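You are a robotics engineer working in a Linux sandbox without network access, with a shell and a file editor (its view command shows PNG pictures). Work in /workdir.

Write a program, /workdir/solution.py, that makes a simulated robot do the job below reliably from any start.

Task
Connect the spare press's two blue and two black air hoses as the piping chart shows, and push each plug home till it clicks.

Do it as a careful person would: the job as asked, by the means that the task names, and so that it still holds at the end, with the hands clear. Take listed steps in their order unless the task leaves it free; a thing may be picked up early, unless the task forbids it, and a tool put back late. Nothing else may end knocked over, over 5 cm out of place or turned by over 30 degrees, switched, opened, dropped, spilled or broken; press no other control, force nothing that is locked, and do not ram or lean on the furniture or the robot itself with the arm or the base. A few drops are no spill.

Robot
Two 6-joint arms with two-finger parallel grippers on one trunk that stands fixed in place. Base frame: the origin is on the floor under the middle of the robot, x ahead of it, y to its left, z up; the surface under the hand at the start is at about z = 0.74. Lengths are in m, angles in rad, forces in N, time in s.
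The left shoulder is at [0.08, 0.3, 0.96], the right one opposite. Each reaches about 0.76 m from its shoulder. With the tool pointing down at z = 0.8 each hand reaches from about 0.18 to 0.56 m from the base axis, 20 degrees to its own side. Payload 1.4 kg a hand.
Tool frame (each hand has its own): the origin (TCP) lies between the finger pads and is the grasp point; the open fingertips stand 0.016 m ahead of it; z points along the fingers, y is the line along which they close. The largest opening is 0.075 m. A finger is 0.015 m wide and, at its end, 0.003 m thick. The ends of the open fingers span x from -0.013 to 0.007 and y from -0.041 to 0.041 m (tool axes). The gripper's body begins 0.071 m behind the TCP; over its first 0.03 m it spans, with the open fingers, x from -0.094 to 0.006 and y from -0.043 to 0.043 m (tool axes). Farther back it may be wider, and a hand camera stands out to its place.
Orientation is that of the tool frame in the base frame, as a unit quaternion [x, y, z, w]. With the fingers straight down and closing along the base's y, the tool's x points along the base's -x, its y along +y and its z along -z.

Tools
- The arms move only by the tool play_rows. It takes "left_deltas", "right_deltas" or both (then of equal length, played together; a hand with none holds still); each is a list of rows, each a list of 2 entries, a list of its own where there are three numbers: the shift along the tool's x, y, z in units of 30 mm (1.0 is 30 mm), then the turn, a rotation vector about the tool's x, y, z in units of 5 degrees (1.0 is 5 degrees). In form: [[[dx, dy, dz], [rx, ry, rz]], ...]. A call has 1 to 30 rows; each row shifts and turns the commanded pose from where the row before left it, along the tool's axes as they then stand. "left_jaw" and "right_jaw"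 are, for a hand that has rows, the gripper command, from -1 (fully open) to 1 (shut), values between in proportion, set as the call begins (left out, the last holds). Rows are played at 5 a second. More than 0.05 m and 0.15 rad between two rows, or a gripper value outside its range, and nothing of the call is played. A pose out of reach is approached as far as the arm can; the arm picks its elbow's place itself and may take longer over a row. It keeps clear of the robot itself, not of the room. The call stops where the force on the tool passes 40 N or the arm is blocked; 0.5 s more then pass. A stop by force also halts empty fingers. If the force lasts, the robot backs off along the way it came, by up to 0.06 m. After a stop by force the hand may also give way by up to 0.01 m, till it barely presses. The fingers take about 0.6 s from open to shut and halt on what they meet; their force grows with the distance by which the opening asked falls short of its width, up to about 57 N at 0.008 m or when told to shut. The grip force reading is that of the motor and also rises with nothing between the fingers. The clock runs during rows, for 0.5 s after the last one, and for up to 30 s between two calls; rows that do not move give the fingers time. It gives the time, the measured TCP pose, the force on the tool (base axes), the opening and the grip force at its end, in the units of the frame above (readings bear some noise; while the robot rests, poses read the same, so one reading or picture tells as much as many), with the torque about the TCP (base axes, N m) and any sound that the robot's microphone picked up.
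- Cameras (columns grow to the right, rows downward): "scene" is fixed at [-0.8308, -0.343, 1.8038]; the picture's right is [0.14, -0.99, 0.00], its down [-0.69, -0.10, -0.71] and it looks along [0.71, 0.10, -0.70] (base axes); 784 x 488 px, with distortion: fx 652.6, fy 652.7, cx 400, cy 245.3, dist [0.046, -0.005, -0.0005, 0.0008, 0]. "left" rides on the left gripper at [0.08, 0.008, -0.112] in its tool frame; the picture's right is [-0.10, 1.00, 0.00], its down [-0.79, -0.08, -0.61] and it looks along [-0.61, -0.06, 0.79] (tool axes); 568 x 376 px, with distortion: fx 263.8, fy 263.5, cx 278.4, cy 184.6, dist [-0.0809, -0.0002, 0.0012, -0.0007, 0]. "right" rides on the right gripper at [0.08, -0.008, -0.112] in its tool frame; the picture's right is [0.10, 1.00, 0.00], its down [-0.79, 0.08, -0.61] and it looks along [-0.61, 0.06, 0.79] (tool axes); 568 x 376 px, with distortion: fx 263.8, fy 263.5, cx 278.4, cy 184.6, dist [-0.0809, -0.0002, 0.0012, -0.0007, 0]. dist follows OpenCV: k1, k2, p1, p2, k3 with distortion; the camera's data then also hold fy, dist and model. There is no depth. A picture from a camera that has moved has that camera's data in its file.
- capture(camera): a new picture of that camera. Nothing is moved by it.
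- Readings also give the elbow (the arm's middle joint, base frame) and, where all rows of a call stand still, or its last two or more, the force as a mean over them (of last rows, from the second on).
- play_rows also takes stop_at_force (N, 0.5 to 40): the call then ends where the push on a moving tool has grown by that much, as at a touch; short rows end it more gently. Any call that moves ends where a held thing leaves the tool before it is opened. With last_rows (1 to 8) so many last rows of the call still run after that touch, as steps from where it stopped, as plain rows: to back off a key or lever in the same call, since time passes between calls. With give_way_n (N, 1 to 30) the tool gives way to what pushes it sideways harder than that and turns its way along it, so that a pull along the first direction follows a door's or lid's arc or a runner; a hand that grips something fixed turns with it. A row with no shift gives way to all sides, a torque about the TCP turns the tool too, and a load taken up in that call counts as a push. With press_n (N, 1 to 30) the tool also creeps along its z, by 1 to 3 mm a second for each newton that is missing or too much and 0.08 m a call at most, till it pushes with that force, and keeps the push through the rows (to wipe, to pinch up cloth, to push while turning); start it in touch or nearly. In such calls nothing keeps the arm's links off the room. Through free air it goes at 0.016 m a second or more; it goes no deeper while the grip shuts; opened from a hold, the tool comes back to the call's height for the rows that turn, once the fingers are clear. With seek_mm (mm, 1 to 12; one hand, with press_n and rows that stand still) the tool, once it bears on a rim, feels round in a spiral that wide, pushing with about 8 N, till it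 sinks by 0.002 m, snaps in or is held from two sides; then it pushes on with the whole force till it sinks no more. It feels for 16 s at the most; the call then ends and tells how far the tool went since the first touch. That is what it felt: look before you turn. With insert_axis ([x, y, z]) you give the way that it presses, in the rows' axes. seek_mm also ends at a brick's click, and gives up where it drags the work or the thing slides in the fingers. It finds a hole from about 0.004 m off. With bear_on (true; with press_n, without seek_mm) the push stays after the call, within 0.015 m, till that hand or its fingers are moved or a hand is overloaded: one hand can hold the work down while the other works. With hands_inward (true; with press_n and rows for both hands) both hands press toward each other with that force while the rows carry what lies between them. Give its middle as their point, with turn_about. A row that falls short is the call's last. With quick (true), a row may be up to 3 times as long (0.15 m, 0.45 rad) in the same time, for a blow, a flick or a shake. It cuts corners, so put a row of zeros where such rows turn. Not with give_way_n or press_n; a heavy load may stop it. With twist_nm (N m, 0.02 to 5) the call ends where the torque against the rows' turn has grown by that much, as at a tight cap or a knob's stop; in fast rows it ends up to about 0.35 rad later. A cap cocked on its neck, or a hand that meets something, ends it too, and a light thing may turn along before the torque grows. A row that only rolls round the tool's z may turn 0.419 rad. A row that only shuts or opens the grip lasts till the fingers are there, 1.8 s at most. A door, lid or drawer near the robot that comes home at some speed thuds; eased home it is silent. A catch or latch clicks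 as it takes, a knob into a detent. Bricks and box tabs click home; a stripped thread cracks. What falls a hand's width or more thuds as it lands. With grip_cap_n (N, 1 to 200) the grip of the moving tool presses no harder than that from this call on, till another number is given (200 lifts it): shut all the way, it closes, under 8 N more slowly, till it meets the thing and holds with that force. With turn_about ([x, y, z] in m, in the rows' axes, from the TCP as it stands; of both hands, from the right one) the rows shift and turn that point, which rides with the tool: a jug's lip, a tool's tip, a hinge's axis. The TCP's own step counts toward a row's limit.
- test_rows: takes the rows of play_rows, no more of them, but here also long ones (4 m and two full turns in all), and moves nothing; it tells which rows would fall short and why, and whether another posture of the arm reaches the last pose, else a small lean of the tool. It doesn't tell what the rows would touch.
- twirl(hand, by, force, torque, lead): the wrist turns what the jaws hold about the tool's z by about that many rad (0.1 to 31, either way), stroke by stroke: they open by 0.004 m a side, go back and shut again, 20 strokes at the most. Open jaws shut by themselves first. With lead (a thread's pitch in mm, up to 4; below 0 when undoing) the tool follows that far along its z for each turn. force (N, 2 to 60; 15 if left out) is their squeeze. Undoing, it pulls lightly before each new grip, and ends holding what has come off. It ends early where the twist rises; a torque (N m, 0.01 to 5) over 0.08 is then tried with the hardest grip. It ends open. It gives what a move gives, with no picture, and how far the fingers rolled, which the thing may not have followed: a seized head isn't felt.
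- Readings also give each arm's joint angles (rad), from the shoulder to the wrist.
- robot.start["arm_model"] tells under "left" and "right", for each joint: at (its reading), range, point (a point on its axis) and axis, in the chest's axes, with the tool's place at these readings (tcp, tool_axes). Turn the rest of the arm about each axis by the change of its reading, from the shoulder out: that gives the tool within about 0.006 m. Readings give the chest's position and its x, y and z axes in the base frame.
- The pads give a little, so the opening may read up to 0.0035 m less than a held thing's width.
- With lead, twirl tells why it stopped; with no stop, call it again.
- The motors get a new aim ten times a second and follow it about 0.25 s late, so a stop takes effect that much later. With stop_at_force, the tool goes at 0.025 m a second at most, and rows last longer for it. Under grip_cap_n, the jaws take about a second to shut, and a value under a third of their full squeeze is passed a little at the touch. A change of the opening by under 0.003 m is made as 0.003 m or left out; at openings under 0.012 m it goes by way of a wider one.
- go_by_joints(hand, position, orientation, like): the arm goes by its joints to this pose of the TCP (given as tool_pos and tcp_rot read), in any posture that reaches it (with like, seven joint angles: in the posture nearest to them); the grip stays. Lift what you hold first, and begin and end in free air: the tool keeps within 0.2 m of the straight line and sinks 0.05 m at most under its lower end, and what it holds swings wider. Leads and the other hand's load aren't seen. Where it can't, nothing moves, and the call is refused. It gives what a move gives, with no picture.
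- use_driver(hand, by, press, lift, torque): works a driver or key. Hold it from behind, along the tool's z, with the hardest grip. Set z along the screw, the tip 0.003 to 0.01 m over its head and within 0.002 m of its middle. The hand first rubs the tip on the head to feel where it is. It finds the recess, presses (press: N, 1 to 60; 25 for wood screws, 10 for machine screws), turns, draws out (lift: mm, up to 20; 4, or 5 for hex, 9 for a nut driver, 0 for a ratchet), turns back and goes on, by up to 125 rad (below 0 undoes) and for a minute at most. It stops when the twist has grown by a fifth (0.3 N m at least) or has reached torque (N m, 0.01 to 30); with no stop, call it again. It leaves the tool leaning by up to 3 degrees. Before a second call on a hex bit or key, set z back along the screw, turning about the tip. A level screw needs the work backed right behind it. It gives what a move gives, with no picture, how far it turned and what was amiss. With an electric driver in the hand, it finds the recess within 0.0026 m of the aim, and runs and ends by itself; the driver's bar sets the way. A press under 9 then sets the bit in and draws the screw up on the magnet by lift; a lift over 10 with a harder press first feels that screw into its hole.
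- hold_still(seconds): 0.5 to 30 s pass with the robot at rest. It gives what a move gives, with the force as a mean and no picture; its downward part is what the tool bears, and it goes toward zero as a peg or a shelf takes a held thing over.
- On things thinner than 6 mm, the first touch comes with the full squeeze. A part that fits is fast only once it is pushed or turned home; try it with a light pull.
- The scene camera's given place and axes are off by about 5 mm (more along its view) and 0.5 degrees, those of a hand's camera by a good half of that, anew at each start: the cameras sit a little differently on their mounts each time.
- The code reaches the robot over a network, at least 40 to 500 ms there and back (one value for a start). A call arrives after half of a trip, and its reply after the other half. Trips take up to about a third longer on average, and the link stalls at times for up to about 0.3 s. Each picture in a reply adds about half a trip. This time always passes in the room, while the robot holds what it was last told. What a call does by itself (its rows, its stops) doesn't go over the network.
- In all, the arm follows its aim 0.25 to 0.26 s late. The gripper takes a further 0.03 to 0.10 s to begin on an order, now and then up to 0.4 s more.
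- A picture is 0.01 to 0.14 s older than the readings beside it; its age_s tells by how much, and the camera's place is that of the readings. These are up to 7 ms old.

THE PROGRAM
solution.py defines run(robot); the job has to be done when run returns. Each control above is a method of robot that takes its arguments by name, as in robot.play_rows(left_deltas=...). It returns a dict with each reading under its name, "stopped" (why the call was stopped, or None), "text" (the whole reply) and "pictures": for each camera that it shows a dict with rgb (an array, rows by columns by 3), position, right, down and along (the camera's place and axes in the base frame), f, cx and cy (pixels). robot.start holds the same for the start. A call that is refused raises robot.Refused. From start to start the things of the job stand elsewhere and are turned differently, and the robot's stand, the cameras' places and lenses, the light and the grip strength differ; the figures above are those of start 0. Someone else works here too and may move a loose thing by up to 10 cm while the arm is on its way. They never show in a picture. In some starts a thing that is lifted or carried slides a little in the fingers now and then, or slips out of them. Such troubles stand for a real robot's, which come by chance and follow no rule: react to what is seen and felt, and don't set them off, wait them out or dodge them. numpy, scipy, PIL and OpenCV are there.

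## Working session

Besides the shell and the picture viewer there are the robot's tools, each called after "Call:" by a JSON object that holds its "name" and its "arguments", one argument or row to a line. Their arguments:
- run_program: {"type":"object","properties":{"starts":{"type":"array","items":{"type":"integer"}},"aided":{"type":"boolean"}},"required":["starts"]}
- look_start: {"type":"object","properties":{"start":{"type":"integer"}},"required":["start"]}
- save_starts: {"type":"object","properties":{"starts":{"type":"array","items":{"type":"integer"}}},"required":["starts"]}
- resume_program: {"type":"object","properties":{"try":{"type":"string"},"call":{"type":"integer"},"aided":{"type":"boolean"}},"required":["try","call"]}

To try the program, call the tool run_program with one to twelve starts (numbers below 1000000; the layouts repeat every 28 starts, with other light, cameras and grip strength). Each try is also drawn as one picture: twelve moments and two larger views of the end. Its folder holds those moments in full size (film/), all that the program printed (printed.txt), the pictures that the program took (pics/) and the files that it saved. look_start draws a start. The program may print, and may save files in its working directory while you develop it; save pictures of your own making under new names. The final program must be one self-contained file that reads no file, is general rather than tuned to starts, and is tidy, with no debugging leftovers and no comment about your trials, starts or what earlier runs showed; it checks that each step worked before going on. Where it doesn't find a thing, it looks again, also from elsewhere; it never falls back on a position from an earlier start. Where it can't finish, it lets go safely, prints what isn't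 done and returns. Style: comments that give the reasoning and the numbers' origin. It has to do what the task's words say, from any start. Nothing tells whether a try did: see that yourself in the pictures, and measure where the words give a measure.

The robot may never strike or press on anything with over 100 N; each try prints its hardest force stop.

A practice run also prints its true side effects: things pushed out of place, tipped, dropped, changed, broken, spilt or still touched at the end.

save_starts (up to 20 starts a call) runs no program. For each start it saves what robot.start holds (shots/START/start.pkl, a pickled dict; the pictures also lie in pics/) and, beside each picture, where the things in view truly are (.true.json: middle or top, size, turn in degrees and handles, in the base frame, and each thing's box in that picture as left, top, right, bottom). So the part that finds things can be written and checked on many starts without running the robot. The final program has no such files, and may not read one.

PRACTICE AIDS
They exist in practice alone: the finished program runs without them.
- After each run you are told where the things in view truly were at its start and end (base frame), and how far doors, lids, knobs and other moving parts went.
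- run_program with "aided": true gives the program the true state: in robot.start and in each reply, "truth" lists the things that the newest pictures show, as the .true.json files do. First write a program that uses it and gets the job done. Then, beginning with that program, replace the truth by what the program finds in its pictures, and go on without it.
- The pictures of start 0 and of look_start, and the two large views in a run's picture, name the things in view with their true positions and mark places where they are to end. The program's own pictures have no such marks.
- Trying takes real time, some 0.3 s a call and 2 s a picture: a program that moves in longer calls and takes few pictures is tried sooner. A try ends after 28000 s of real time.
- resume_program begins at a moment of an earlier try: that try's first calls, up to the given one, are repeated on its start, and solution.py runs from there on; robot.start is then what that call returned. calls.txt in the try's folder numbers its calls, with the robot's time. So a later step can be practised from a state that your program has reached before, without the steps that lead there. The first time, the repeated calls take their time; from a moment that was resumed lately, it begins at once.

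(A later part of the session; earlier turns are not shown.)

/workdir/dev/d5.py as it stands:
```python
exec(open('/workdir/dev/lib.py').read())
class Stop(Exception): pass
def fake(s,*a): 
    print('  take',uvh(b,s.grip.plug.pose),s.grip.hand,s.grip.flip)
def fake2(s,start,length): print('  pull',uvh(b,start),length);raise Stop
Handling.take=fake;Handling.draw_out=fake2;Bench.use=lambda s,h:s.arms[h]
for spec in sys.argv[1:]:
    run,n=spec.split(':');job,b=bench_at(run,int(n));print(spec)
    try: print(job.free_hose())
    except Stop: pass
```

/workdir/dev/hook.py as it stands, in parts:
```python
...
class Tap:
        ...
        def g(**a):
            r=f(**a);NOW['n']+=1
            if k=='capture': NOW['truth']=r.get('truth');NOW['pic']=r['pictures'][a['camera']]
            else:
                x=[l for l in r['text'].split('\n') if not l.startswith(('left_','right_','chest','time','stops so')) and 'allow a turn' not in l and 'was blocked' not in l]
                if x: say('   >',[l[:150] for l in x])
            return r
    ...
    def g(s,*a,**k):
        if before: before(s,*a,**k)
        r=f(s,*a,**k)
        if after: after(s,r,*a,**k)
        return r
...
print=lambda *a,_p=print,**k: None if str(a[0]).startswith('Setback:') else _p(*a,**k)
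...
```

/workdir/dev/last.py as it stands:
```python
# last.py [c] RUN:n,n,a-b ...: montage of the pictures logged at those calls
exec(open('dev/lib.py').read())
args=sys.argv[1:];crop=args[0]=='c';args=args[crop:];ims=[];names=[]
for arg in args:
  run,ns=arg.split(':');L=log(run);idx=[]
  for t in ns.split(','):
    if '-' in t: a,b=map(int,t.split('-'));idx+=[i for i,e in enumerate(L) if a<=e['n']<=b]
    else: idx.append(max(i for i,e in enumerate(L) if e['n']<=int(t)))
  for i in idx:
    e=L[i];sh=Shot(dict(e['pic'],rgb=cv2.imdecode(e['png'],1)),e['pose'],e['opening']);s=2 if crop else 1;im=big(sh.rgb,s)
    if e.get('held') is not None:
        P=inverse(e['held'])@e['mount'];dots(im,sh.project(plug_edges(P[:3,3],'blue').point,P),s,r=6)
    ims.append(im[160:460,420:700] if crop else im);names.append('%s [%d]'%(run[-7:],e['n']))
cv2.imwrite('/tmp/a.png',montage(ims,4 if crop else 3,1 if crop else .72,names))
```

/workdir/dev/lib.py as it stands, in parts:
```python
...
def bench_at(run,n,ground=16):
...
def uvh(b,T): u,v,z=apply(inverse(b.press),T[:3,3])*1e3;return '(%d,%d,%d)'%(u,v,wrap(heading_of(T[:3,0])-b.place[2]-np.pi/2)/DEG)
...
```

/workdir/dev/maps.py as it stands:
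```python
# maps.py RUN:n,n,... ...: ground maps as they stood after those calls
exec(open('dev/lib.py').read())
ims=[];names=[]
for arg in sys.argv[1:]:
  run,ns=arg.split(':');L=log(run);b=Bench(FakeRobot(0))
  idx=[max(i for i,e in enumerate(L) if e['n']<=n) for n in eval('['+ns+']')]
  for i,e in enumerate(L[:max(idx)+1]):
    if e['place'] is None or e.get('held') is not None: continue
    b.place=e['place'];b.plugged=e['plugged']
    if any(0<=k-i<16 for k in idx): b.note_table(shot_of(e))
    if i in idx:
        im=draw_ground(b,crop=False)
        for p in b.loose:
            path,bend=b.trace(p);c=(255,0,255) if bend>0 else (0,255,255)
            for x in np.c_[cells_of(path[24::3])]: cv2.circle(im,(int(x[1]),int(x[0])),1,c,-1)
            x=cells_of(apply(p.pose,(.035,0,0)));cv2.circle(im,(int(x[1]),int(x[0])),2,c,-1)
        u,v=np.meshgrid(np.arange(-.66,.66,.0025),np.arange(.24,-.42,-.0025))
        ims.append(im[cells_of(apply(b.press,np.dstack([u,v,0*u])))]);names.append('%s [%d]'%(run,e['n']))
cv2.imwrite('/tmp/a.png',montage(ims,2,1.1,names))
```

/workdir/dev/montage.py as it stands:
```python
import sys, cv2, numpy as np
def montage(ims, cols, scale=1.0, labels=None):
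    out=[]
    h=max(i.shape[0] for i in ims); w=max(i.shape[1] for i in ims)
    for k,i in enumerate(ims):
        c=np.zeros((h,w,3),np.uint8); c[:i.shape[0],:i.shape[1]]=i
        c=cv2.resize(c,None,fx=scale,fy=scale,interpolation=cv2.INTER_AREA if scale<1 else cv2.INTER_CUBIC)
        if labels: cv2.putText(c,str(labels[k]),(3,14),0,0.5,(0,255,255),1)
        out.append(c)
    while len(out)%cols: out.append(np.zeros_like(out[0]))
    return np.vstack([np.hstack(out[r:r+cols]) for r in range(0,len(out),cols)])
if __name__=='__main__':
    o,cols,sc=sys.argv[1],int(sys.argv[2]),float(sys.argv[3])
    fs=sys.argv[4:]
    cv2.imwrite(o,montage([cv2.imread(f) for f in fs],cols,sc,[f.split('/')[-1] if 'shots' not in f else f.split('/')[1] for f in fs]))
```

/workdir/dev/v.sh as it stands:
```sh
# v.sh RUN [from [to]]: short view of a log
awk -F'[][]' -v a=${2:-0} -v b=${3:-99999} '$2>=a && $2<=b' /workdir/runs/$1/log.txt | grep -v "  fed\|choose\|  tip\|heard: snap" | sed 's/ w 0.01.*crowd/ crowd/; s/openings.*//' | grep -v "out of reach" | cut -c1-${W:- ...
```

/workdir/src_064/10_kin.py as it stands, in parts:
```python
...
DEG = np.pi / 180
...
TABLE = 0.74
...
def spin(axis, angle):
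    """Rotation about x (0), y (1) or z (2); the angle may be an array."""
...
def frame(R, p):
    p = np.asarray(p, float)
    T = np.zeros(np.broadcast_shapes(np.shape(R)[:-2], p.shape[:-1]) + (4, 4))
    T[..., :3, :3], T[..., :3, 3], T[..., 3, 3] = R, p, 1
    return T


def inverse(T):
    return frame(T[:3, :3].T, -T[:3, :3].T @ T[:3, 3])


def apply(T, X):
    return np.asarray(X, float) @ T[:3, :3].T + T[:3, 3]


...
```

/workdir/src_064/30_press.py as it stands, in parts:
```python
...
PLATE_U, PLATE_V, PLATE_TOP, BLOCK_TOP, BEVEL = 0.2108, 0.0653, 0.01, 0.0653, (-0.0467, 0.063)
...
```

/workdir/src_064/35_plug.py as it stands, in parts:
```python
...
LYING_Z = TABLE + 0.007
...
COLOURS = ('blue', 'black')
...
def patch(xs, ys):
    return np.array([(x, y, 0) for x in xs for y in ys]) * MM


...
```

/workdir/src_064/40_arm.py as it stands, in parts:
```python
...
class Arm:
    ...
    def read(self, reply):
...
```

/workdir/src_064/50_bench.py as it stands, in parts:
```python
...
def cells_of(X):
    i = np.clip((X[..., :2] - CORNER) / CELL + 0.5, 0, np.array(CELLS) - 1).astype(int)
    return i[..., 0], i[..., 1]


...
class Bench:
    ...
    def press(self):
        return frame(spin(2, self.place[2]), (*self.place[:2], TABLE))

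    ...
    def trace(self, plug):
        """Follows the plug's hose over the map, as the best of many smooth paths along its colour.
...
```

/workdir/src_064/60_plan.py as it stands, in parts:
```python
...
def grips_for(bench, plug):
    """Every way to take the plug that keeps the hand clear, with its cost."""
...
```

```bash
cd /workdir && ls runs/064_start160/film | head -20; python3 dev/maps.py 063_start104:33,130 063_start108:33,130 063_start132:33,130 064_start158:99,170
```

```text
00_0s.png
01_56s.png
02_95s.png
03_157s.png
04_249s.png
05_387s.png
06_540s.png
07_760s.png
08_945s.png
09_1174s.png
10_1371s.png
11_1691s.png
```

View /tmp/a.png

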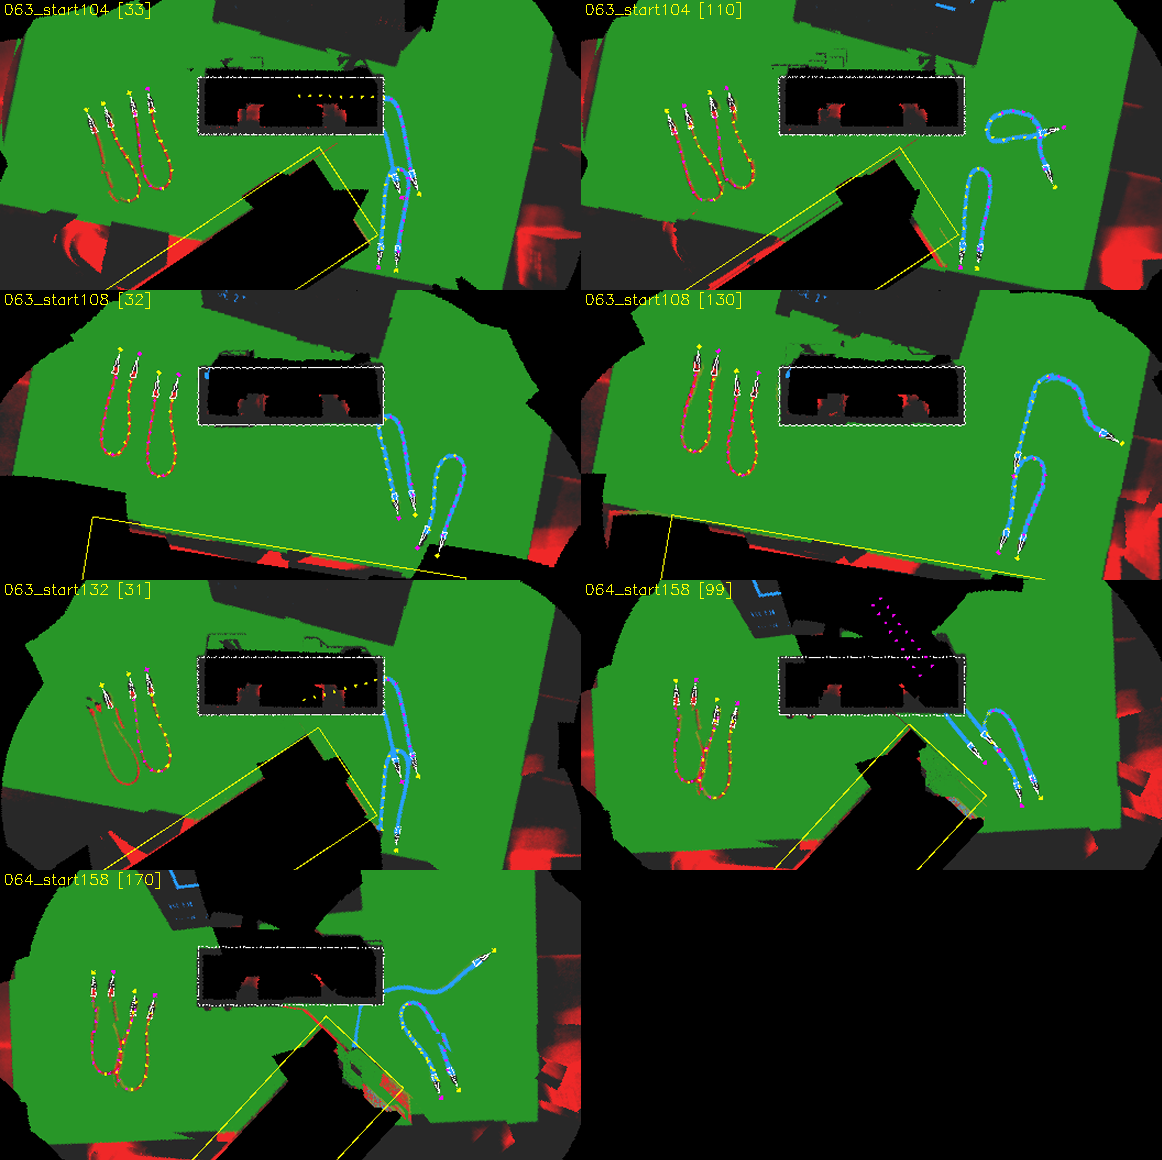

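```bash
cd /workdir && W=190 sh dev/v.sh 064_start160 576 900 | cut -c1-190 | head -70; python3 dev/last.py 064_start160:600-640,810-850
```

```text
[576] scan u(-316,0,-14)1.0 u(-335,-15,21)1.1 u(316,-224,-141)0.1 a(-455,-102,21)0.5 a(-418,-88,19)0.1
[576] take blue (316,-224,-141) right flip 0 pitch 12 roll 0 crowd 0.07
[629]  held [-13.5  -0.1   1.2] tilt -30.6 true (-25, 0.787) crowd 0.00 gt -24
[629] seat 2
[630]   duck (313,-216,-133) z 791 blu[-324 -115  746]^751 blu[ 206 -155  788]^821 bla[-394 -200  744]^747 bla[ -58 -161  780]^786
[636] SETBACK the plug sits badly in the fingers ['step', 'end_hose', 'bring', 'seat', 'line_up'] 
[637] lay (359,-159,-59) (False,)
[666] scan u(-331,-12,23)1.3 u(-312,0,-4)0.2 a(-414,-86,17)0.2 a(-452,-102,21)0.2
[688] scan u(-315,6,-12)0.8 u(-334,-12,23)1.2 u(346,-165,-130)0.4 a(-452,-102,21)0.2 a(-414,-86,17)0.2
[688] take blue (346,-165,-130) right flip 0 pitch 12 roll 0 crowd 0.42
[692] SETBACK the plug is not where it was ['work', 'step', 'end_hose', 'bring', 'take'] 
[718] scan u(347,-166,-126)0.3 u(-336,-13,25)1.3 u(-319,1,-10)1.0 a(-452,-100,23)0.4 a(-414,-85,19)0.4
[718] take blue (347,-166,-126) right flip 0 pitch 6 roll 0 crowd 0.25
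[752] SETBACK the plug does not show in the fingers ['work', 'step', 'end_hose', 'bring', 'take'] 
[753] lay (359,-159,-59) (False,)
[789] scan u(-316,7,-12)0.8 u(-335,-11,25)1.3 u(338,-165,-130)0.2 a(-455,-98,23)0.4 a(-417,-86,21)0.0
[789] take blue (338,-165,-130) right flip 0 pitch 6 roll 0 crowd 0.16
[849]  held [-14.   -0.1   2.5] tilt -37.3 true (-33, 0.792) crowd 0.16 gt -18
[849] seat 2
[850]   duck (338,-162,-110) z 792 blu[-324 -113  746]^751 blu[ 211 -146  790]^826 bla[-394 -198  744]^747 bla[ -58 -161  779]^786
[862] SETBACK the plug sits badly in the fingers ['step', 'end_hose', 'bring', 'seat', 'line_up'] 
[864] lay (399,-240,-90) (False,)
[900] scan u(-334,-14,21)0.2 u(-313,5,-12)0.8 u(326,-219,-175)0.1 a(-454,-98,23)0.2 a(-415,-85,19)0.3
[900] take blue (324,-185,-166) right flip 0 pitch 12 roll 0 crowd 0.22
[900]   PINCH 0.17
```

View /tmp/a.png

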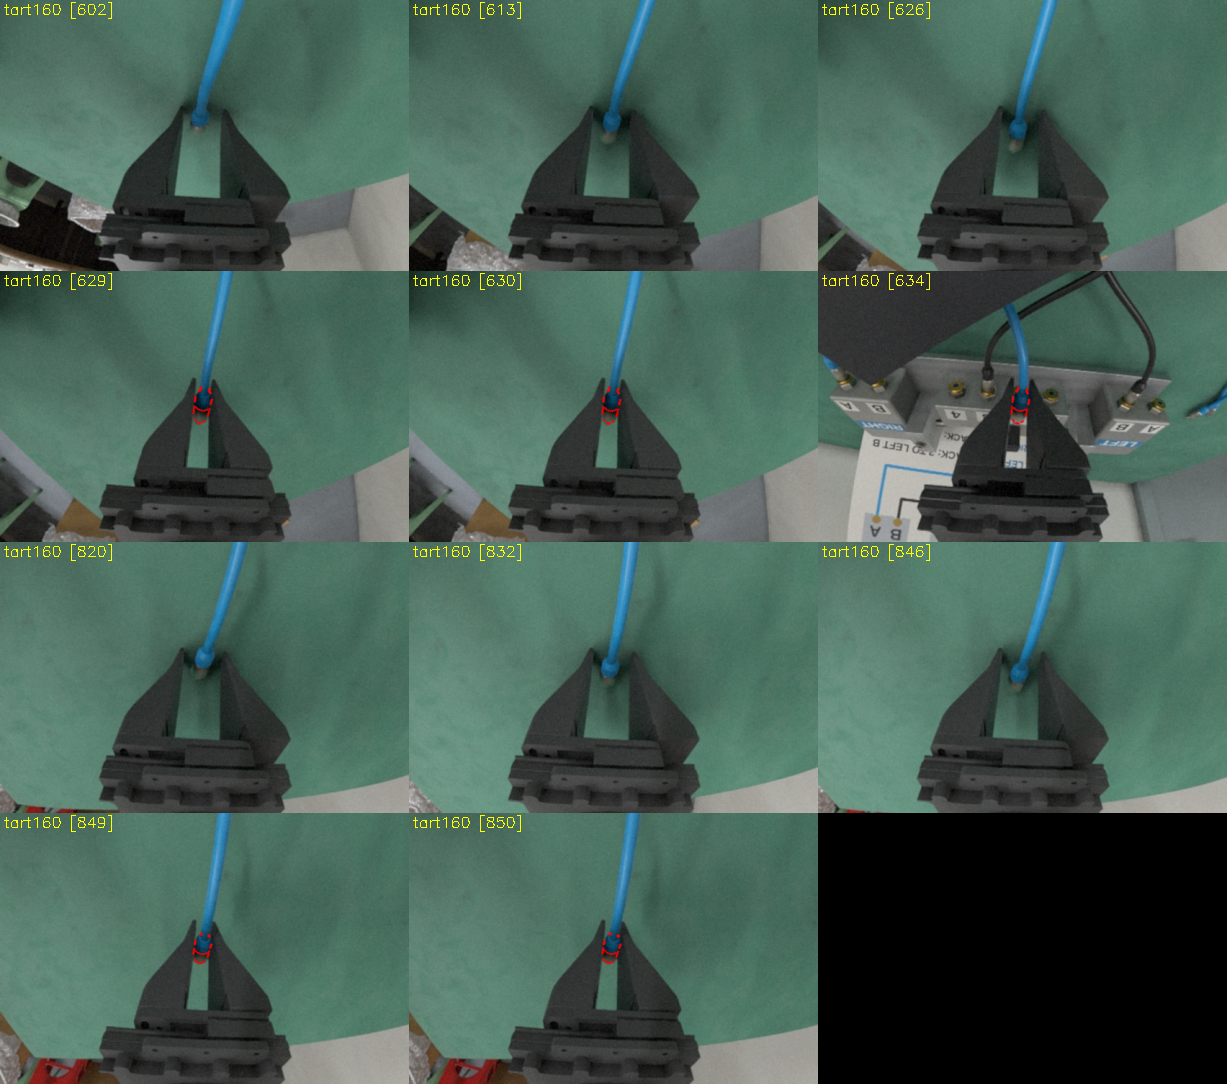

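```bash
cd /workdir && cat src/35_plug.py; cat runs/06[1-4]_start*/log.txt | grep -E " held \[" | awk '{print}' | grep -vE "gt (0|-0|-[1-5])$" | cut -c1-120 | head -60
```

```text
# ---------------------------------------------------------------- plugs and hoses
# A plug's frame: x runs to its nose, z up, and the origin is the middle of its 40 mm.

TIP, COLLAR_END, PLUG_R, NOSE_R, HOSE_R = 0.02, -0.0077, 5.85 * MM, 2.2 * MM, 2.9 * MM  # from close pictures
CONE = (-0.022, 3.3 * MM), (-0.0165, PLUG_R)  # between the hose and the collar: place and radius of its ends
RIM = 0.012, 5 * MM  # the barrel's end, behind the nose
LYING_Z = TABLE + 0.007
HOSE_LENGTH, LEG = 0.38, 0.2  # between its plugs, and from a plug's middle to its bend
WAIST = 0.17  # so far behind a plug's middle, just short of the bend, the hose is still straight
COLOURS = ('blue', 'black')
# How far off a guess at a plug's frame may be: in roll, tilt and heading, then along, across and in height.
LYING = np.array([1e-4, 5 * DEG, 8 * DEG, 5 * MM, 5 * MM, 0.5 * MM])
PINCHED = np.array([1e-4, 5 * DEG, 2 * DEG, 3 * MM, 1 * MM, 0.5 * MM])
UNSURE = np.array([1e-4, 8 * DEG, 1 * DEG, 5 * MM, 0.5 * MM, 5 * MM])


def materials(shot):
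    """For each pixel, how much it looks like the table, blue, black or bare metal.

    Colours are taken relative to the grey gripper and in logarithms, which holds in shadows too. The
    table has green about 0.46 over red (less in its sheen), and a blue hose has blue 0.3 over green.
    """
    logs = np.log(blur(shot.rgb, 0.6) + 4)
    logs -= np.median(logs[cv2.erode((~shot.free).astype(np.uint8), np.ones((15, 15))) > 0], axis=0)
    r, g, b = logs.transpose(2, 0, 1)
    plain = cv2.erode(((g - r > 0.2) & (g - b > 0.03) & shot.free).astype(np.float32), np.ones((3, 3)))

    def on_table(a, usual):
        return (blur(a * plain, 8) + 1e-3 * usual) / (blur(plain, 8) + 1e-3)

    grey, bluish = 1 - rescale((g - r) / on_table(g - r, 0.46), 0.4, 0.8), rescale(b - g, -0.04, 0.16)
    light = g - on_table(g, 0.85)
    table, blue = (1 - grey) * (1 - bluish), (1 - grey) * bluish
    black = (1 - rescale(light, -0.6, -0.2)) * np.maximum(grey, 0.5) * (1 - blue)
    # Another hose may lie beside a plug, but not far from open table.
    clear = np.maximum(table, 0.6 * np.maximum(blue, black) * rescale(blur(table, 8), 0.35, 0.55))
    return {'table': table, 'blue': blue, 'black': black, 'clear': clear,
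            'metal': grey * rescale(light, -0.55, -0.1),
            'blue edge': 0.5 * np.exp(light) * (np.exp(b - g) - np.exp(r - g)), 'black edge': -0.6 * np.minimum(np.exp(light), 1.1), 'metal edge': r - g}


def patch(xs, ys):
    return np.array([(x, y, 0) for x in xs for y in ys]) * MM


# Where a plug's parts show in a cut through its axis (mm), and how much each counts.
PARTS = [('metal', patch((-2, 1.5, 5, 8), (-3.5, 0, 3.5)), 2.0),
         ('metal', patch((13, 16), (0,)), 0.5),
         ('colour', patch((-16, -13, -10), (-3.5, 0, 3.5)), 2.0),
         ('colour', patch((-21, -25, -29, -33), (0,)), 1.0),
         ('clear', patch((26, 31), (-2, 2)), 0.5)]
PARTS += [('clear', np.vstack([patch((-14, -7, 0, 7), (10 * s,)), patch((-25, -31, 17, 21), (7.5 * s,))]), 1.2) for s in (-1, 1)]


def plug_score(shot, colour, frames):
    """How much a plug at each frame is like the picture, from 0 to 1; a missing part spoils it."""
    total, poses = 0, np.linalg.inv(frames) @ shot.pose
    # Seen at a slant, the skin of the thick parts shows beyond the cut.
    skin = unit(poses[:, None, :3, 3] * [0, 1, 1]) * 4 * MM
    for part, points, weight in PARTS:
        uv = shot.project(points + skin * (len(points) > 8), poses)
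        values = np.where(shot.shows(uv), sample(shot.maps[colour if part == 'colour' else part], uv), 0.5)
        total = total + weight * np.log(0.05 + 0.95 * values.mean(1))
    return np.exp(total / sum(weight for _, _, weight in PARTS))


def spot_plugs(shot, places, ground, least=0.76):
    """The plugs that lie at any of the places (a grid), given what material shows at each."""
    metal = blur(ground['metal'], 1.2)
    likely = (metal > 0.35) & (blur(ground['table'], 5) > 0.35) & (metal >= cv2.dilate(metal, np.ones((3, 3))) - 0.1)
    found = []
    for colour in COLOURS:
        here = places[likely & (cv2.dilate(blur(ground[colour], 1.2), np.ones((13, 13))) > 0.4)]
        if not len(here):
            continue
        headings = np.arange(0, 360, 15)[:, None] * DEG
        frames = frame(spin(2, headings), here - 3 * MM * level(headings)).reshape(-1, 4, 4)
        scores = plug_score(shot, colour, frames)
        while scores.max() > least - 0.1:
            best = frames[scores.argmax()]
            scores[(np.linalg.norm(frames[:, :3, 3] - best[:3, 3], axis=1) < 0.01) & (frames[:, :3, 0] @ best[:3, 0] > 0.3)] = 0
            for step in (2, 1, 1, 0.5):
                moves = np.array([(0, 0, 4 * DEG * a, x * MM, y * MM, 0) for a in (0, -1, 1) for x in (0, -1, 1) for y in (0, -1, 1)])
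                tried = best @ twist(moves * step)
                fits = plug_score(shot, colour, tried)
                best = tried[fits.argmax()]
            found.append((colour, best, fits.max()))
    kept = []
    for colour, place, score in sorted(found, key=lambda plug: -plug[2]):
        spine = patch((-14, -6, 2, 10), (0,))
        if score < least or any(np.linalg.norm(apply(place, spine)[:, None] - apply(other.pose, spine), axis=2).min() < 0.009
                                for other in kept):
            continue
        # A hose that passes something bright may score fairly, but has not a plug's outline.
        if score > 0.9 or fit_plug(shot, colour, shot.pose, place, LYING)[1] > 0.52:
            kept.append(Plug(shot, colour, place, score))
    return kept


def plug_edges(eye, colour):
    """The outline of a plug as seen from the eye, and the line between its collar and its metal."""
    edges, top = Edges(), unit(eye * [0, 1, 1])
    side, x = np.cross(top, (1, 0, 0)), np.array([1.0, 0, 0])
    ahead = unit(np.cross(side, eye - TIP * x))
    ahead *= np.sign(ahead[0])
    nose = ahead @ ((TIP - NOSE_R - RIM[0]) * x - RIM[1] * top) + NOSE_R  # so much of it shows beyond the barrel

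    def arc(centre, radius, middle, angles, outward, kind):
        for angle in angles:
            out = np.cos(angle) * middle + np.sin(angle) * side
            point, along = centre * x + radius * out, np.cross(out, np.cross(middle, side)) * MM
            edges.line(point - along, point + along, out if outward is None else outward, f'{kind} edge', 1)

    for s in (side, -side):
        for back, front, radius, kind, count in ((-0.028, -0.024, HOSE_R, colour, 2), (CONE[1][0], COLLAR_END, PLUG_R, colour, 5),
                                                 (-0.005, 0.01, PLUG_R, 'metal', 5), (TIP - 0.004, TIP, NOSE_R, 'metal', 3 * (nose > NOSE_R))):
            edges.line(back * x + radius * s, front * x + radius * s, s, f'{kind} edge', count)
        (back, thin), (front, thick) = CONE
        turn = np.clip((thick - thin) / (front - back) * (eye[0] - front) / (eye @ top), -0.8, 0.8)
        out = turn * top + np.sqrt(1 - turn ** 2) * s
        edges.line(back * x + thin * out, front * x + thick * out, s, f'{colour} edge', 4)
    arc(COLLAR_END, PLUG_R, top, np.linspace(-0.8, 0.8, 7), x, colour)
    arc(*RIM, top, (-0.95, -0.7, 0.7, 0.95), x, 'metal')
    if nose > 0:
        arc(TIP - NOSE_R, NOSE_R, ahead, (-0.5, -0.17, 0.17, 0.5), None, 'metal')
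    else:
        arc(*RIM, top, (-0.4, -0.13, 0.13, 0.4), x, 'metal')
    return edges.done()


def landmarks(shot, colour, pose):
    """How far beyond their expected places the collar's end and either flank of the cone show (pixels)."""
    edges = plug_edges(pose[:3, 3], colour)
    found, normal, _ = find_edges(shot, pose, edges, slice(None), shot.maps, 7)
    beyond = ((found - shot.project(edges.point, pose)) * normal).sum(1)
    x, y, _ = edges.point.T
    cone = (CONE[0][0] < x) & (x < CONE[1][0])
    return np.array([np.median(beyond[np.isclose(x, COLLAR_END)]), beyond[cone & (y > 0)].mean(), beyond[cone & (y < 0)].mean()])


def fit_plug(shot, colour, camera, guess, spread, reaches=(4, 3, 2, 1.5)):
    """The plug's frame from its outline, and the share of the outline that was found."""
    pose = expected = inverse(guess) @ camera
    for reach in reaches:
        edges = plug_edges(pose[:3, 3], colour)
        pose, _, use, hit = fit_edges(shot, pose, edges, lambda pose: shot.shows(shot.project(edges.point, pose)),
                                      shot.maps, (reach,), expected, np.diag(np.square(spread)), inverse(expected))
    return camera @ inverse(pose), hit.sum() / max(use.sum(), 20)


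class Plug:
    """A loose plug as last seen, with the best places for the fingers beside it."""

    back, side, slack = 0.0, 0, HOSE_LENGTH

    def __init__(self, shot, colour, pose, score):
        self.shot, self.colour, self.pose, self.score = shot, colour, pose, score
        offsets, self.faces, self.crowding = np.arange(8, 21), [], 0
        for s in (1, -1):
            uv = shot.project(apply(pose, patch(range(-18, 7, 3), s * offsets) - 3 * MM * UP))
            taken = np.where(shot.shows(uv), 1 - sample(shot.maps['table'], uv), 0.1).reshape(-1, len(offsets))
            taken = np.sort(taken, axis=0)[-4:].mean(0)
            # A fingertip needs 3 mm and some play; what lies between it and the plug would be pinched along.
            costs = [taken[i:i + 6].mean() + 0.5 * taken[1:i + 1].max(initial=0) + 0.015 * (6 - i) for i in range(7)]
            self.faces.append(s * (offsets[np.argmin(costs)] + 1) * MM)
            self.crowding += min(costs)

    @property
    def place(self):
        return self.pose[:3, 3]

    @property
    def bend(self):
        """About where the middle of its hose lies."""
        return apply(self.pose, (-LEG, 0, 0))


class Stretch:
    """A piece of hose that is taken in place of its plug, which lies that far back along the path."""

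    faces, score = (0.013, -0.013), 1

    def __init__(self, colour, pose, path=None, far=0.0, crowding=0.0):
        self.colour, self.pose, self.place, self.path, self.crowding = colour, pose, pose[:3, 3], path, crowding
        self.back = min(far + TIP, WAIST)  # behind the plug
        self.slack = HOSE_LENGTH - far  # to its other plug
        # At the waist: whether the other leg lies to its left (1) or to its right (-1).
        self.side = np.sign(apply(inverse(pose), path[28])[1]) if self.back > 0.7 * WAIST else 0
[759]  held [-12.6  -0.1   9. ] tilt -6.6 true (-6, 0.788) w 0.0121 crowd 0.00 gt -7
[662]  held [-10.3   0.   10.7] tilt -9.8 true (-10, 0.785) w 0.0126 crowd 0.00 gt -8
[345]  held [-11.2   0.2  10.6] tilt -6.4 true (-5, 0.785) w 0.0124 crowd 0.00 gt -6
[824]  held [-12.1  -0.    9.4] tilt -14.2 true (-13, 0.788) w 0.0124 crowd 0.00 gt -16
[1230]  held [-14.1   0.2   8.7] tilt -17.3 true (-15, 0.787) w 0.0124 crowd 0.01 gt -14
[1547]  held [-13.9  -0.2   7.7] tilt -21.6 true (-19, 0.789) w 0.0123 crowd 0.04 gt -19
[734]  held [-10.5   0.2  10.8] tilt -6.3 true (-5, 0.785) w 0.0123 crowd 0.00 gt -6
[887]  held [-8.9  0.2 10.7] tilt -8.3 true (-6, 0.786) w 0.0122 crowd 0.00 gt -6
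[1069]  held [-14.9   0.3   9.1] tilt -13.8 true (-13, 0.79) w 0.0122 crowd 0.01 gt -6
[1043]  held [-7.8 -0.4  9.4] tilt -23.9 true (-20, 0.785) w 0.0123 crowd 0.14 gt -18
[1031]  held [-13.   -0.6   8.3] tilt -18.7 true (-26, 0.789) w 0.0122 crowd 0.04 gt -12
[1129]  held [-13.9  -0.    6.2] tilt -28.4 true (-26, 0.79) w 0.0123 crowd 0.02 gt -12
[1298]  held [-12.    0.2   6.4] tilt -27.4 true (-27, 0.789) w 0.0123 crowd 0.03 gt -12
[1444]  held [-19.8  -0.2  10.8] tilt -25.4 true (-27, 0.79) w 0.012 crowd 0.04 gt -12
[1539]  held [-11.3  -0.7   7.7] tilt -13.8 true (-26, 0.789) w 0.0122 crowd 0.03 gt -6
[1752]  held [-14.5  -0.5   9. ] tilt -17.0 true (-25, 0.789) w 0.0118 crowd 0.03 gt -12
[629]  held [-13.5  -0.1   1.2] tilt -30.6 true (-25, 0.787) w 0.0119 crowd 0.00 gt -24
[849]  held [-14.   -0.1   2.5] tilt -37.3 true (-33, 0.792) w 0.0116 crowd 0.16 gt -18
```

```bash
cd /workdir && cat dev/mkstate.py dev/x11.py dev/build.sh; ls dev | tr '\n' ' '; sed -n 570,580p runs/064_start160/calls.txt | cut -c1-150; sed -n 166,174p runs/064_start158/calls.txt | cut -c1-150; W=150 sh dev/v.sh 064_start158 148 200 | cut -c1-200
```

```text
# mkstate.py RUN:n ... -> dev/state.py with the program's state at those looks
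import sys;sys.path.insert(0,'/workdir/dev')
from lib import *
out={}
for a in sys.argv[1:]:
    run,n=a.split(':');L=log(run);e=[x for x in L if x['n']<=int(n)][-1];s=int(run.split('start')[1])
    first={h:[x for x in L if x['hand']==h][0] for h in SIDE}
    last={h:[x for x in L if x['hand']==h and x['n']<=int(n)][-1] for h in SIDE}
    out[a]=dict(hand=e['hand'],q=e['q'].tolist(),place=e['place'].tolist(),chart=[x for x in L if x['place'] is not None][5]['place'].tolist(),plugged=sorted(e['plugged']),held=None if e['held'] is None else e['held'].tolist(),
      arms={h:dict(first=first[h]['q'].tolist(),mount=last[h]['mount'].tolist(),error=np.r_[last[h]['error'],0][:10].tolist()) for h in SIDE})
open('/workdir/dev/state.py','w').write('STATES='+repr(out)+'''
def restore(robot):
    st=dict(robot.start);pics={}
    for h in SIDE: r=robot.capture(camera=h);st.update(r);pics[h]=r['pictures'][h]
    st['pictures']=pics;robot.start=st;j=Job(robot);b=j.bench
    key=min(STATES,key=lambda k:np.abs(b.arms[STATES[k]['hand']].q-STATES[k]['q']).max());S=STATES[key];print(key)
    for h,a in b.arms.items():
        for k,v in S['arms'][h].items(): setattr(a,k,np.array(v))
        a.look()
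    b.place=np.array(S['chart']);b.chart=b.home=b.press;b.place=np.array(S['place']);b.plugged=set(S['plugged']);b.spread*=0.02;j.calibrated=True
    arm=b.arms[S['hand']];H=None
    if S['held'] is not None:
        arm.held=np.array(S['held']);H=Handling.__new__(Handling);H.bench,H.arm,H.bias=b,arm,np.eye(4)
    return j,H
''')
def hoses(j):
    b=j.bench;arm=b.use('right' if b.place[1]<0.1 else 'left')
    for u in (0.09,):
        b.travel(arm,viewpoint(arm.hand,apply(b.press,(u,-0.09,0)),0.97),0.02);b.look(arm)
        print(*['%s%s^%d'%(t['name'][:3],(apply(inverse(b.press),t['centre'])*1e3+[0,0,740]).astype(int),t['top_z']*1e3) for t in NOW['truth'] or [] if 'air hose' in t['name']])
def run(robot):
    robot=Tap(robot);j,H=restore(robot);b=j.bench
    j.stale=j.zone((0.15,0.5),(-0.3,0.05));n=len(b.plugged)
    for _ in range(8):
        try: j.step()
        except Setback as why: print(why);j.stale=None
        if len(b.plugged)>n and len(b.plugged)%2==0:
            hoses(j);n=len(b.plugged)
        if {'2','4'}<=b.plugged: break
    j.finish();save();print(*[l for l in open('log.txt') if 'duck' in l or 'take' in l or 'SETB' in l])
cd /workdir; cat src/*.py dev/hook.py $1 > solution.py; python3 -m pyflakes solution.py 2>/dev/null | grep -v redefinition | head; python3 -c "compile(open('solution.py').read(),'s','exec')"
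b.sh ba.pkl ba2.pkl belly.py body.py body2.py build.sh cam.py d1.py d2.py d3.py d4.py d5.py d6.py d7.py d8.py d9.py drift.py e1.py e10.py e11.py e12.py e13.py e2.py e3.py e4.py e5.py e6.py e7.py e8.py e9.py ed.py ends.py explib.py firsts.pkl holds.py holds2.py hook.py kin0.py last.py lay2.py layouts.py lays.py lib.py lib2.py m.png maps.py mkstate.py montage.py near.py p1.py p10.py p11.py p12.py p13.py p14.py p15.py p2.py p3.py p4.py p5.py p6.py p7.py p8.py p9.py pf.py pm.py pushes.py q1.py q2.py q3.py q4.py q5.py q6.py q7.py q8.py r1.py r2.py r3.py r4.py s.sh seats.py slide_data.py slide_t2.py slide_t3.py slide_test.py starts.py state.py stops.pkl t1.py t10.py t11.py t12.py t13.py t2.py t3.py t4.py t5.py t6.py t7.py t8.py t9.py tilt.pkl tilt_data.py tilt_t.py tilt_t2.py tilts.py tops.py touches.py tri.py v.sh v1.py v2.py v3.py v4.py v5.py v6.py v7.py v8.py x1.py x10.py x11.py x12.py x2.py x3.py x4.py x5.py x6.py x7.py x8.py x9.py z.png 570 945.1 s play_rows
571 945.2 s capture
572 948.0 s play_rows
573 948.1 s capture
574 954.9 s play_rows
575 956.1 s play_rows
576 956.1 s capture
577 964.5 s play_rows
578 966.7 s play_rows
579 968.1 s play_rows
580 968.1 s capture
166 330.1 s capture
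167 335.1 s play_rows
168 335.3 s capture
169 340.5 s play_rows
170 340.7 s capture
171 345.6 s play_rows
172 345.8 s capture
173 347.8 s play_rows
174 349.0 s play_rows
[148]   pushes 4:28.8/10^0.0 4:48.9/8^0.0 4:56.7/3^0.0 4:59.4/0^0.0 6:61.6/-0^0.0 7:63.1/0^0.0 9:65.3/-1^0.0 11:67.0/-1^0.0 12:69.8/1^0.0 14:71.7/-0^0
[160]   touch True [-1.7 -5.2 -4.6]
[170] scan u(330,-242,-162)0.3 u(367,-226,-156)0.3 u(433,37,-53)0.2 a(-448,-25,0)0.1 a(-407,-24,-5)0.1 a(-316,-77,-10)0.0 a(-357,-69,-4)0.5
[170] room wanted (0.0, 0.054)
[190]   pushes 4:4.0/2^0.0 9:5.1/2^0.0 9:5.2/2^0.0 10:7.7/2^0.0 11:8.0/3^0.0 12:8.0/2^0.0 13:8.2/2^0.0 15:8.1/3^0.0 16:8.2/2^0.0 17:8.1/3^0.0 18:8.1/3
[194] shoved RIGHT A 0.03 F 21.7183 moved [ 5.9  5.7 20.6] err [1.  0.6] room [13, 13, 13, 13, 10, 1, 13, 13]
[194] room wanted (0.0, 0.054)
```

```bash
cd /workdir && python3 dev/d5.py 064_start158:170; cat > /tmp/d.py <<'EOF'
exec(open('/workdir/dev/lib.py').read())
job,b=bench_at('064_start158',170)
for p in b.loose:
    if p.colour!='blue': continue
    path=apply(inverse(b.press),b.trace(p)[0]);plate=path.clip([-PLATE_U,-PLATE_V,0],[PLATE_U,PLATE_V,1]);g=np.linalg.norm(path-plate,axis=1)
    print(uvh(b,p.pose),g.argmin(),g.min(),(path[::4,:2]*1e3).round().astype(int).tolist(),len(list(grips_for(b,p))))
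print(PLATE_U,PLATE_V)
EOF
python3 /tmp/d.py
```

```text
064_start158:170
False
(330,-242,-162) 21 0.0427671996431402 [[325, -224], [312, -194], [296, -167], [278, -141], [258, -115], [249, -86], [270, -64], [300, -70], [318, -96], [334, -124], [349, -151], [351, -183], [355, -215]] 34
(367,-226,-156) 26 0.043957824107056426 [[360, -208], [351, -177], [349, -146], [331, -119], [312, -94], [294, -68], [264, -64], [252, -91], [263, -121], [280, -148], [298, -174], [316, -201], [329, -230]] 35
(433,37,-53) 25 0.043884094436210934 [[417, 26], [391, 7], [367, -14], [341, -31], [309, -37], [286, -58], [257, -71], [251, -101], [265, -129], [284, -154], [304, -180], [320, -207], [334, -236]] 15
0.2108 0.0653
```

```bash
cd /workdir && cat src/30_press.py | head -60; cat > /tmp/d.py <<'EOF'
exec(open('/workdir/dev/lib.py').read())
def exits(b,colour):
    # rim points
    corners=np.array([(-PLATE_U,PLATE_V),(-PLATE_U,-PLATE_V),(PLATE_U,-PLATE_V),(PLATE_U,PLATE_V)])
    rim=np.vstack([np.linspace(a,c,int(np.linalg.norm(c-a)/.002)) for a,c in zip(corners,corners[1:])])
    rim=np.c_[rim,np.full(len(rim),LYING_Z-TABLE)]
    hs=np.arange(0,360,6)*DEG
    F=frame(spin(2,hs[None]+0*rim[:,:1]),rim[:,None]+0*hs[None,:,None]).reshape(-1,4,4)
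    def shown(xs):
        X=patch(xs,(0,))@np.swapaxes(F[:,:3,:3],1,2)+F[:,None,:3,3]
        return X,b.ground[colour][cells_of(apply(b.press,X))]
    Xo,o=shown(range(-36,-5,3));Xi,i=shown(range(6,16,3))
    gap=lambda X:np.maximum(np.abs(X[...,0])-PLATE_U,np.abs(X[...,1])-PLATE_V)
    sc=np.sort(o,1)[:,:4].mean(1)*(gap(Xo)[:,0]>.009)-i.mean(1)
    out=[]
    while sc.max()>.15:
        k=sc.argmax();out.append((F[k],sc[k]));sc[np.linalg.norm(F[:,:3,3]-F[k,:3,3],axis=1)<.02]=0
    return out
for spec in sys.argv[1:]:
    run,n=spec.split(':');job,b=bench_at(run,int(n))
    print(spec,[(c[2],uvh(b,b.press@f),round(float(s),2)) for c in COLOURS for f,s in exits(b,c)])
EOF
python3 /tmp/d.py 064_start158:37 064_start158:170 064_start160:33 064_start160:84 064_start160:150 063_start111:39 063_start97:37 063_start130:203 063_start130:39 063_start108:32 063_start108:130 061_start88:39 064_start121:35 064_start139:37 064_start156:40
```

```text
# ---------------------------------------------------------------- the press
# Its frame: u runs from LEFT to RIGHT, v backwards, z up from the table. The sizes were measured
# in hand pictures, with the plate's 0.42 m as the scale.

PORT_U = {'LEFT A': -0.18, 'LEFT B': -0.14, '1': -0.051, '2': -0.017, '3': 0.017, '4': 0.051,
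          'RIGHT B': 0.14, 'RIGHT A': 0.18}
# The piping chart: each hose's colour, its port on a cylinder and its port on the valve. In this order
# no plug has to go between two others, and the widest hose hangs low, under the black one beside it.
HOSES = (('black', 'LEFT B', '3'), ('blue', 'RIGHT A', '2'), ('black', 'RIGHT B', '4'), ('blue', 'LEFT A', '1'))
COLOUR_OF = {port: colour for colour, *ports in HOSES for port in ports}
MOUTH_V, PORT_Z, BORE, RING = -0.0597, 0.0451, 2.26 * MM, 6.95 * MM
PLATE_U, PLATE_V, PLATE_TOP, BLOCK_TOP, BEVEL = 0.2108, 0.0653, 0.01, 0.0653, (-0.0467, 0.063)
PORT_LABEL, NAME_LABEL = (0.0113, -0.043, -0.023), (0.1273, 0.1925, 0.0002, 0.0208)
PRESS_BOXES = np.array([[(-PLATE_U, -PLATE_V, 0), (PLATE_U, PLATE_V, PLATE_TOP)],
                        [(-0.0705, -0.047, 0), (0.0705, -0.007, BLOCK_TOP)],  # valve
                        [(-0.022, -0.022, 0), (0.022, -0.009, 0.094)],  # its knob
                        [(-0.104, 0.005, 0), (0.104, 0.05, 0.06)],  # rams and work
                        [(-0.195, -0.047, 0), (-0.123, 0.048, BLOCK_TOP)],  # cylinders
                        [(0.123, -0.047, 0), (0.195, 0.048, BLOCK_TOP)],
                        [(-0.125, -0.008, 0), (-0.104, 0.05, 0.086)],  # uprights
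                        [(0.104, -0.008, 0), (0.125, 0.05, 0.086)]])


def mouth(port):
    return np.array([PORT_U[port], MOUTH_V, PORT_Z])


def press_edges():
    edges = Edges()

    def label(u0, u1, v0, v1, kind, count, front):
        edges.line((u0, *front), (u1, *front), (0, -1, 0), kind, count)
        edges.line((u0, v1, BLOCK_TOP), (u1, v1, BLOCK_TOP), (0, 1, 0), kind, count)
        for u, out in ((u0, -1), (u1, 1)):
            edges.line((u, v0, BLOCK_TOP), (u, v1, BLOCK_TOP), (out, 0, 0), kind, 3)

    for port, u in PORT_U.items():
        # The block's bright bevel outshines the label's front edge right behind it.
        label(u - PORT_LABEL[0], u + PORT_LABEL[0], *PORT_LABEL[1:], 'white', 3, BEVEL)
        for kind, radius, angles in (('bore', BORE, range(0, 360, 45)), ('brass', RING, range(180, 361, 36))):
            for angle in angles:
                out = spin(1, -angle * DEG)[:, 0]
                point, along = mouth(port) + radius * out, np.cross(out, (0, 1, 0)) * MM
                edges.line(point - along, point + along, out, kind, 1)
    for s in (-1, 1):
        label(*sorted((s * NAME_LABEL[0], s * NAME_LABEL[1])), *NAME_LABEL[2:], 'blue', 7, (NAME_LABEL[2], BLOCK_TOP))
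        edges.line((s * PLATE_U, -PLATE_V, PLATE_TOP), (s * PLATE_U, PLATE_V, PLATE_TOP), (s, 0, 0), 'plate', 12)
    edges.line((-PLATE_U, -PLATE_V, PLATE_TOP), (PLATE_U, -PLATE_V, PLATE_TOP), (0, -1, 0), 'plate', 48)
    return edges.done()


PRESS_EDGES = press_edges()


def press_maps(shot, sigma):
    """For each kind of edge a map that is higher on its inner side, whatever the exposure."""
    r, g, b = np.log(blur(shot.rgb, sigma) + 12).transpose(2, 0, 1)
    light = (r + g + b) / 3
064_start158:37 [('u', '(210,-55,42)', 1.0), ('u', '(168,-65,29)', 1.0)]
064_start158:170 [('u', '(160,-65,-12)', 1.0), ('u', '(210,-36,108)', 1.0), ('a', '(25,-65,36)', 0.31), ('a', '(-21,-65,72)', 0.23)]
064_start160:33 [('u', '(210,-63,18)', 1.0), ('u', '(210,18,54)', 0.98)]
064_start160:84 [('u', '(206,-65,18)', 1.0), ('u', '(210,-22,132)', 1.0)]
064_start160:150 [('u', '(206,-65,24)', 1.0)]
063_start111:39 [('u', '(210,65,108)', 0.99), ('u', '(210,16,24)', 0.86), ('u', '(210,38,156)', 0.85)]
063_start97:37 [('u', '(210,46,47)', 1.0)]
063_start130:203 [('u', '(186,-65,78)', 1.0), ('u', '(210,-59,60)', 1.0)]
063_start130:39 [('u', '(162,-65,42)', 1.0), ('u', '(210,-59,47)', 1.0)]
063_start108:32 [('u', '(196,-65,12)', 1.0), ('u', '(210,-38,60)', 0.98)]
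063_start108:130 []
061_start88:39 [('u', '(210,14,47)', 0.99), ('u', '(210,34,18)', 0.8), ('u', '(210,61,72)', 0.71)]
064_start121:35 [('u', '(210,-26,144)', 0.51), ('u', '(210,-4,29)', 0.22)]
064_start139:37 [('u', '(210,32,18)', 1.0), ('u', '(210,53,138)', 1.0), ('u', '(210,10,36)', 0.8)]
064_start156:40 [('u', '(210,-63,126)', 0.54), ('a', '(107,-65,-36)', 0.24)]
```

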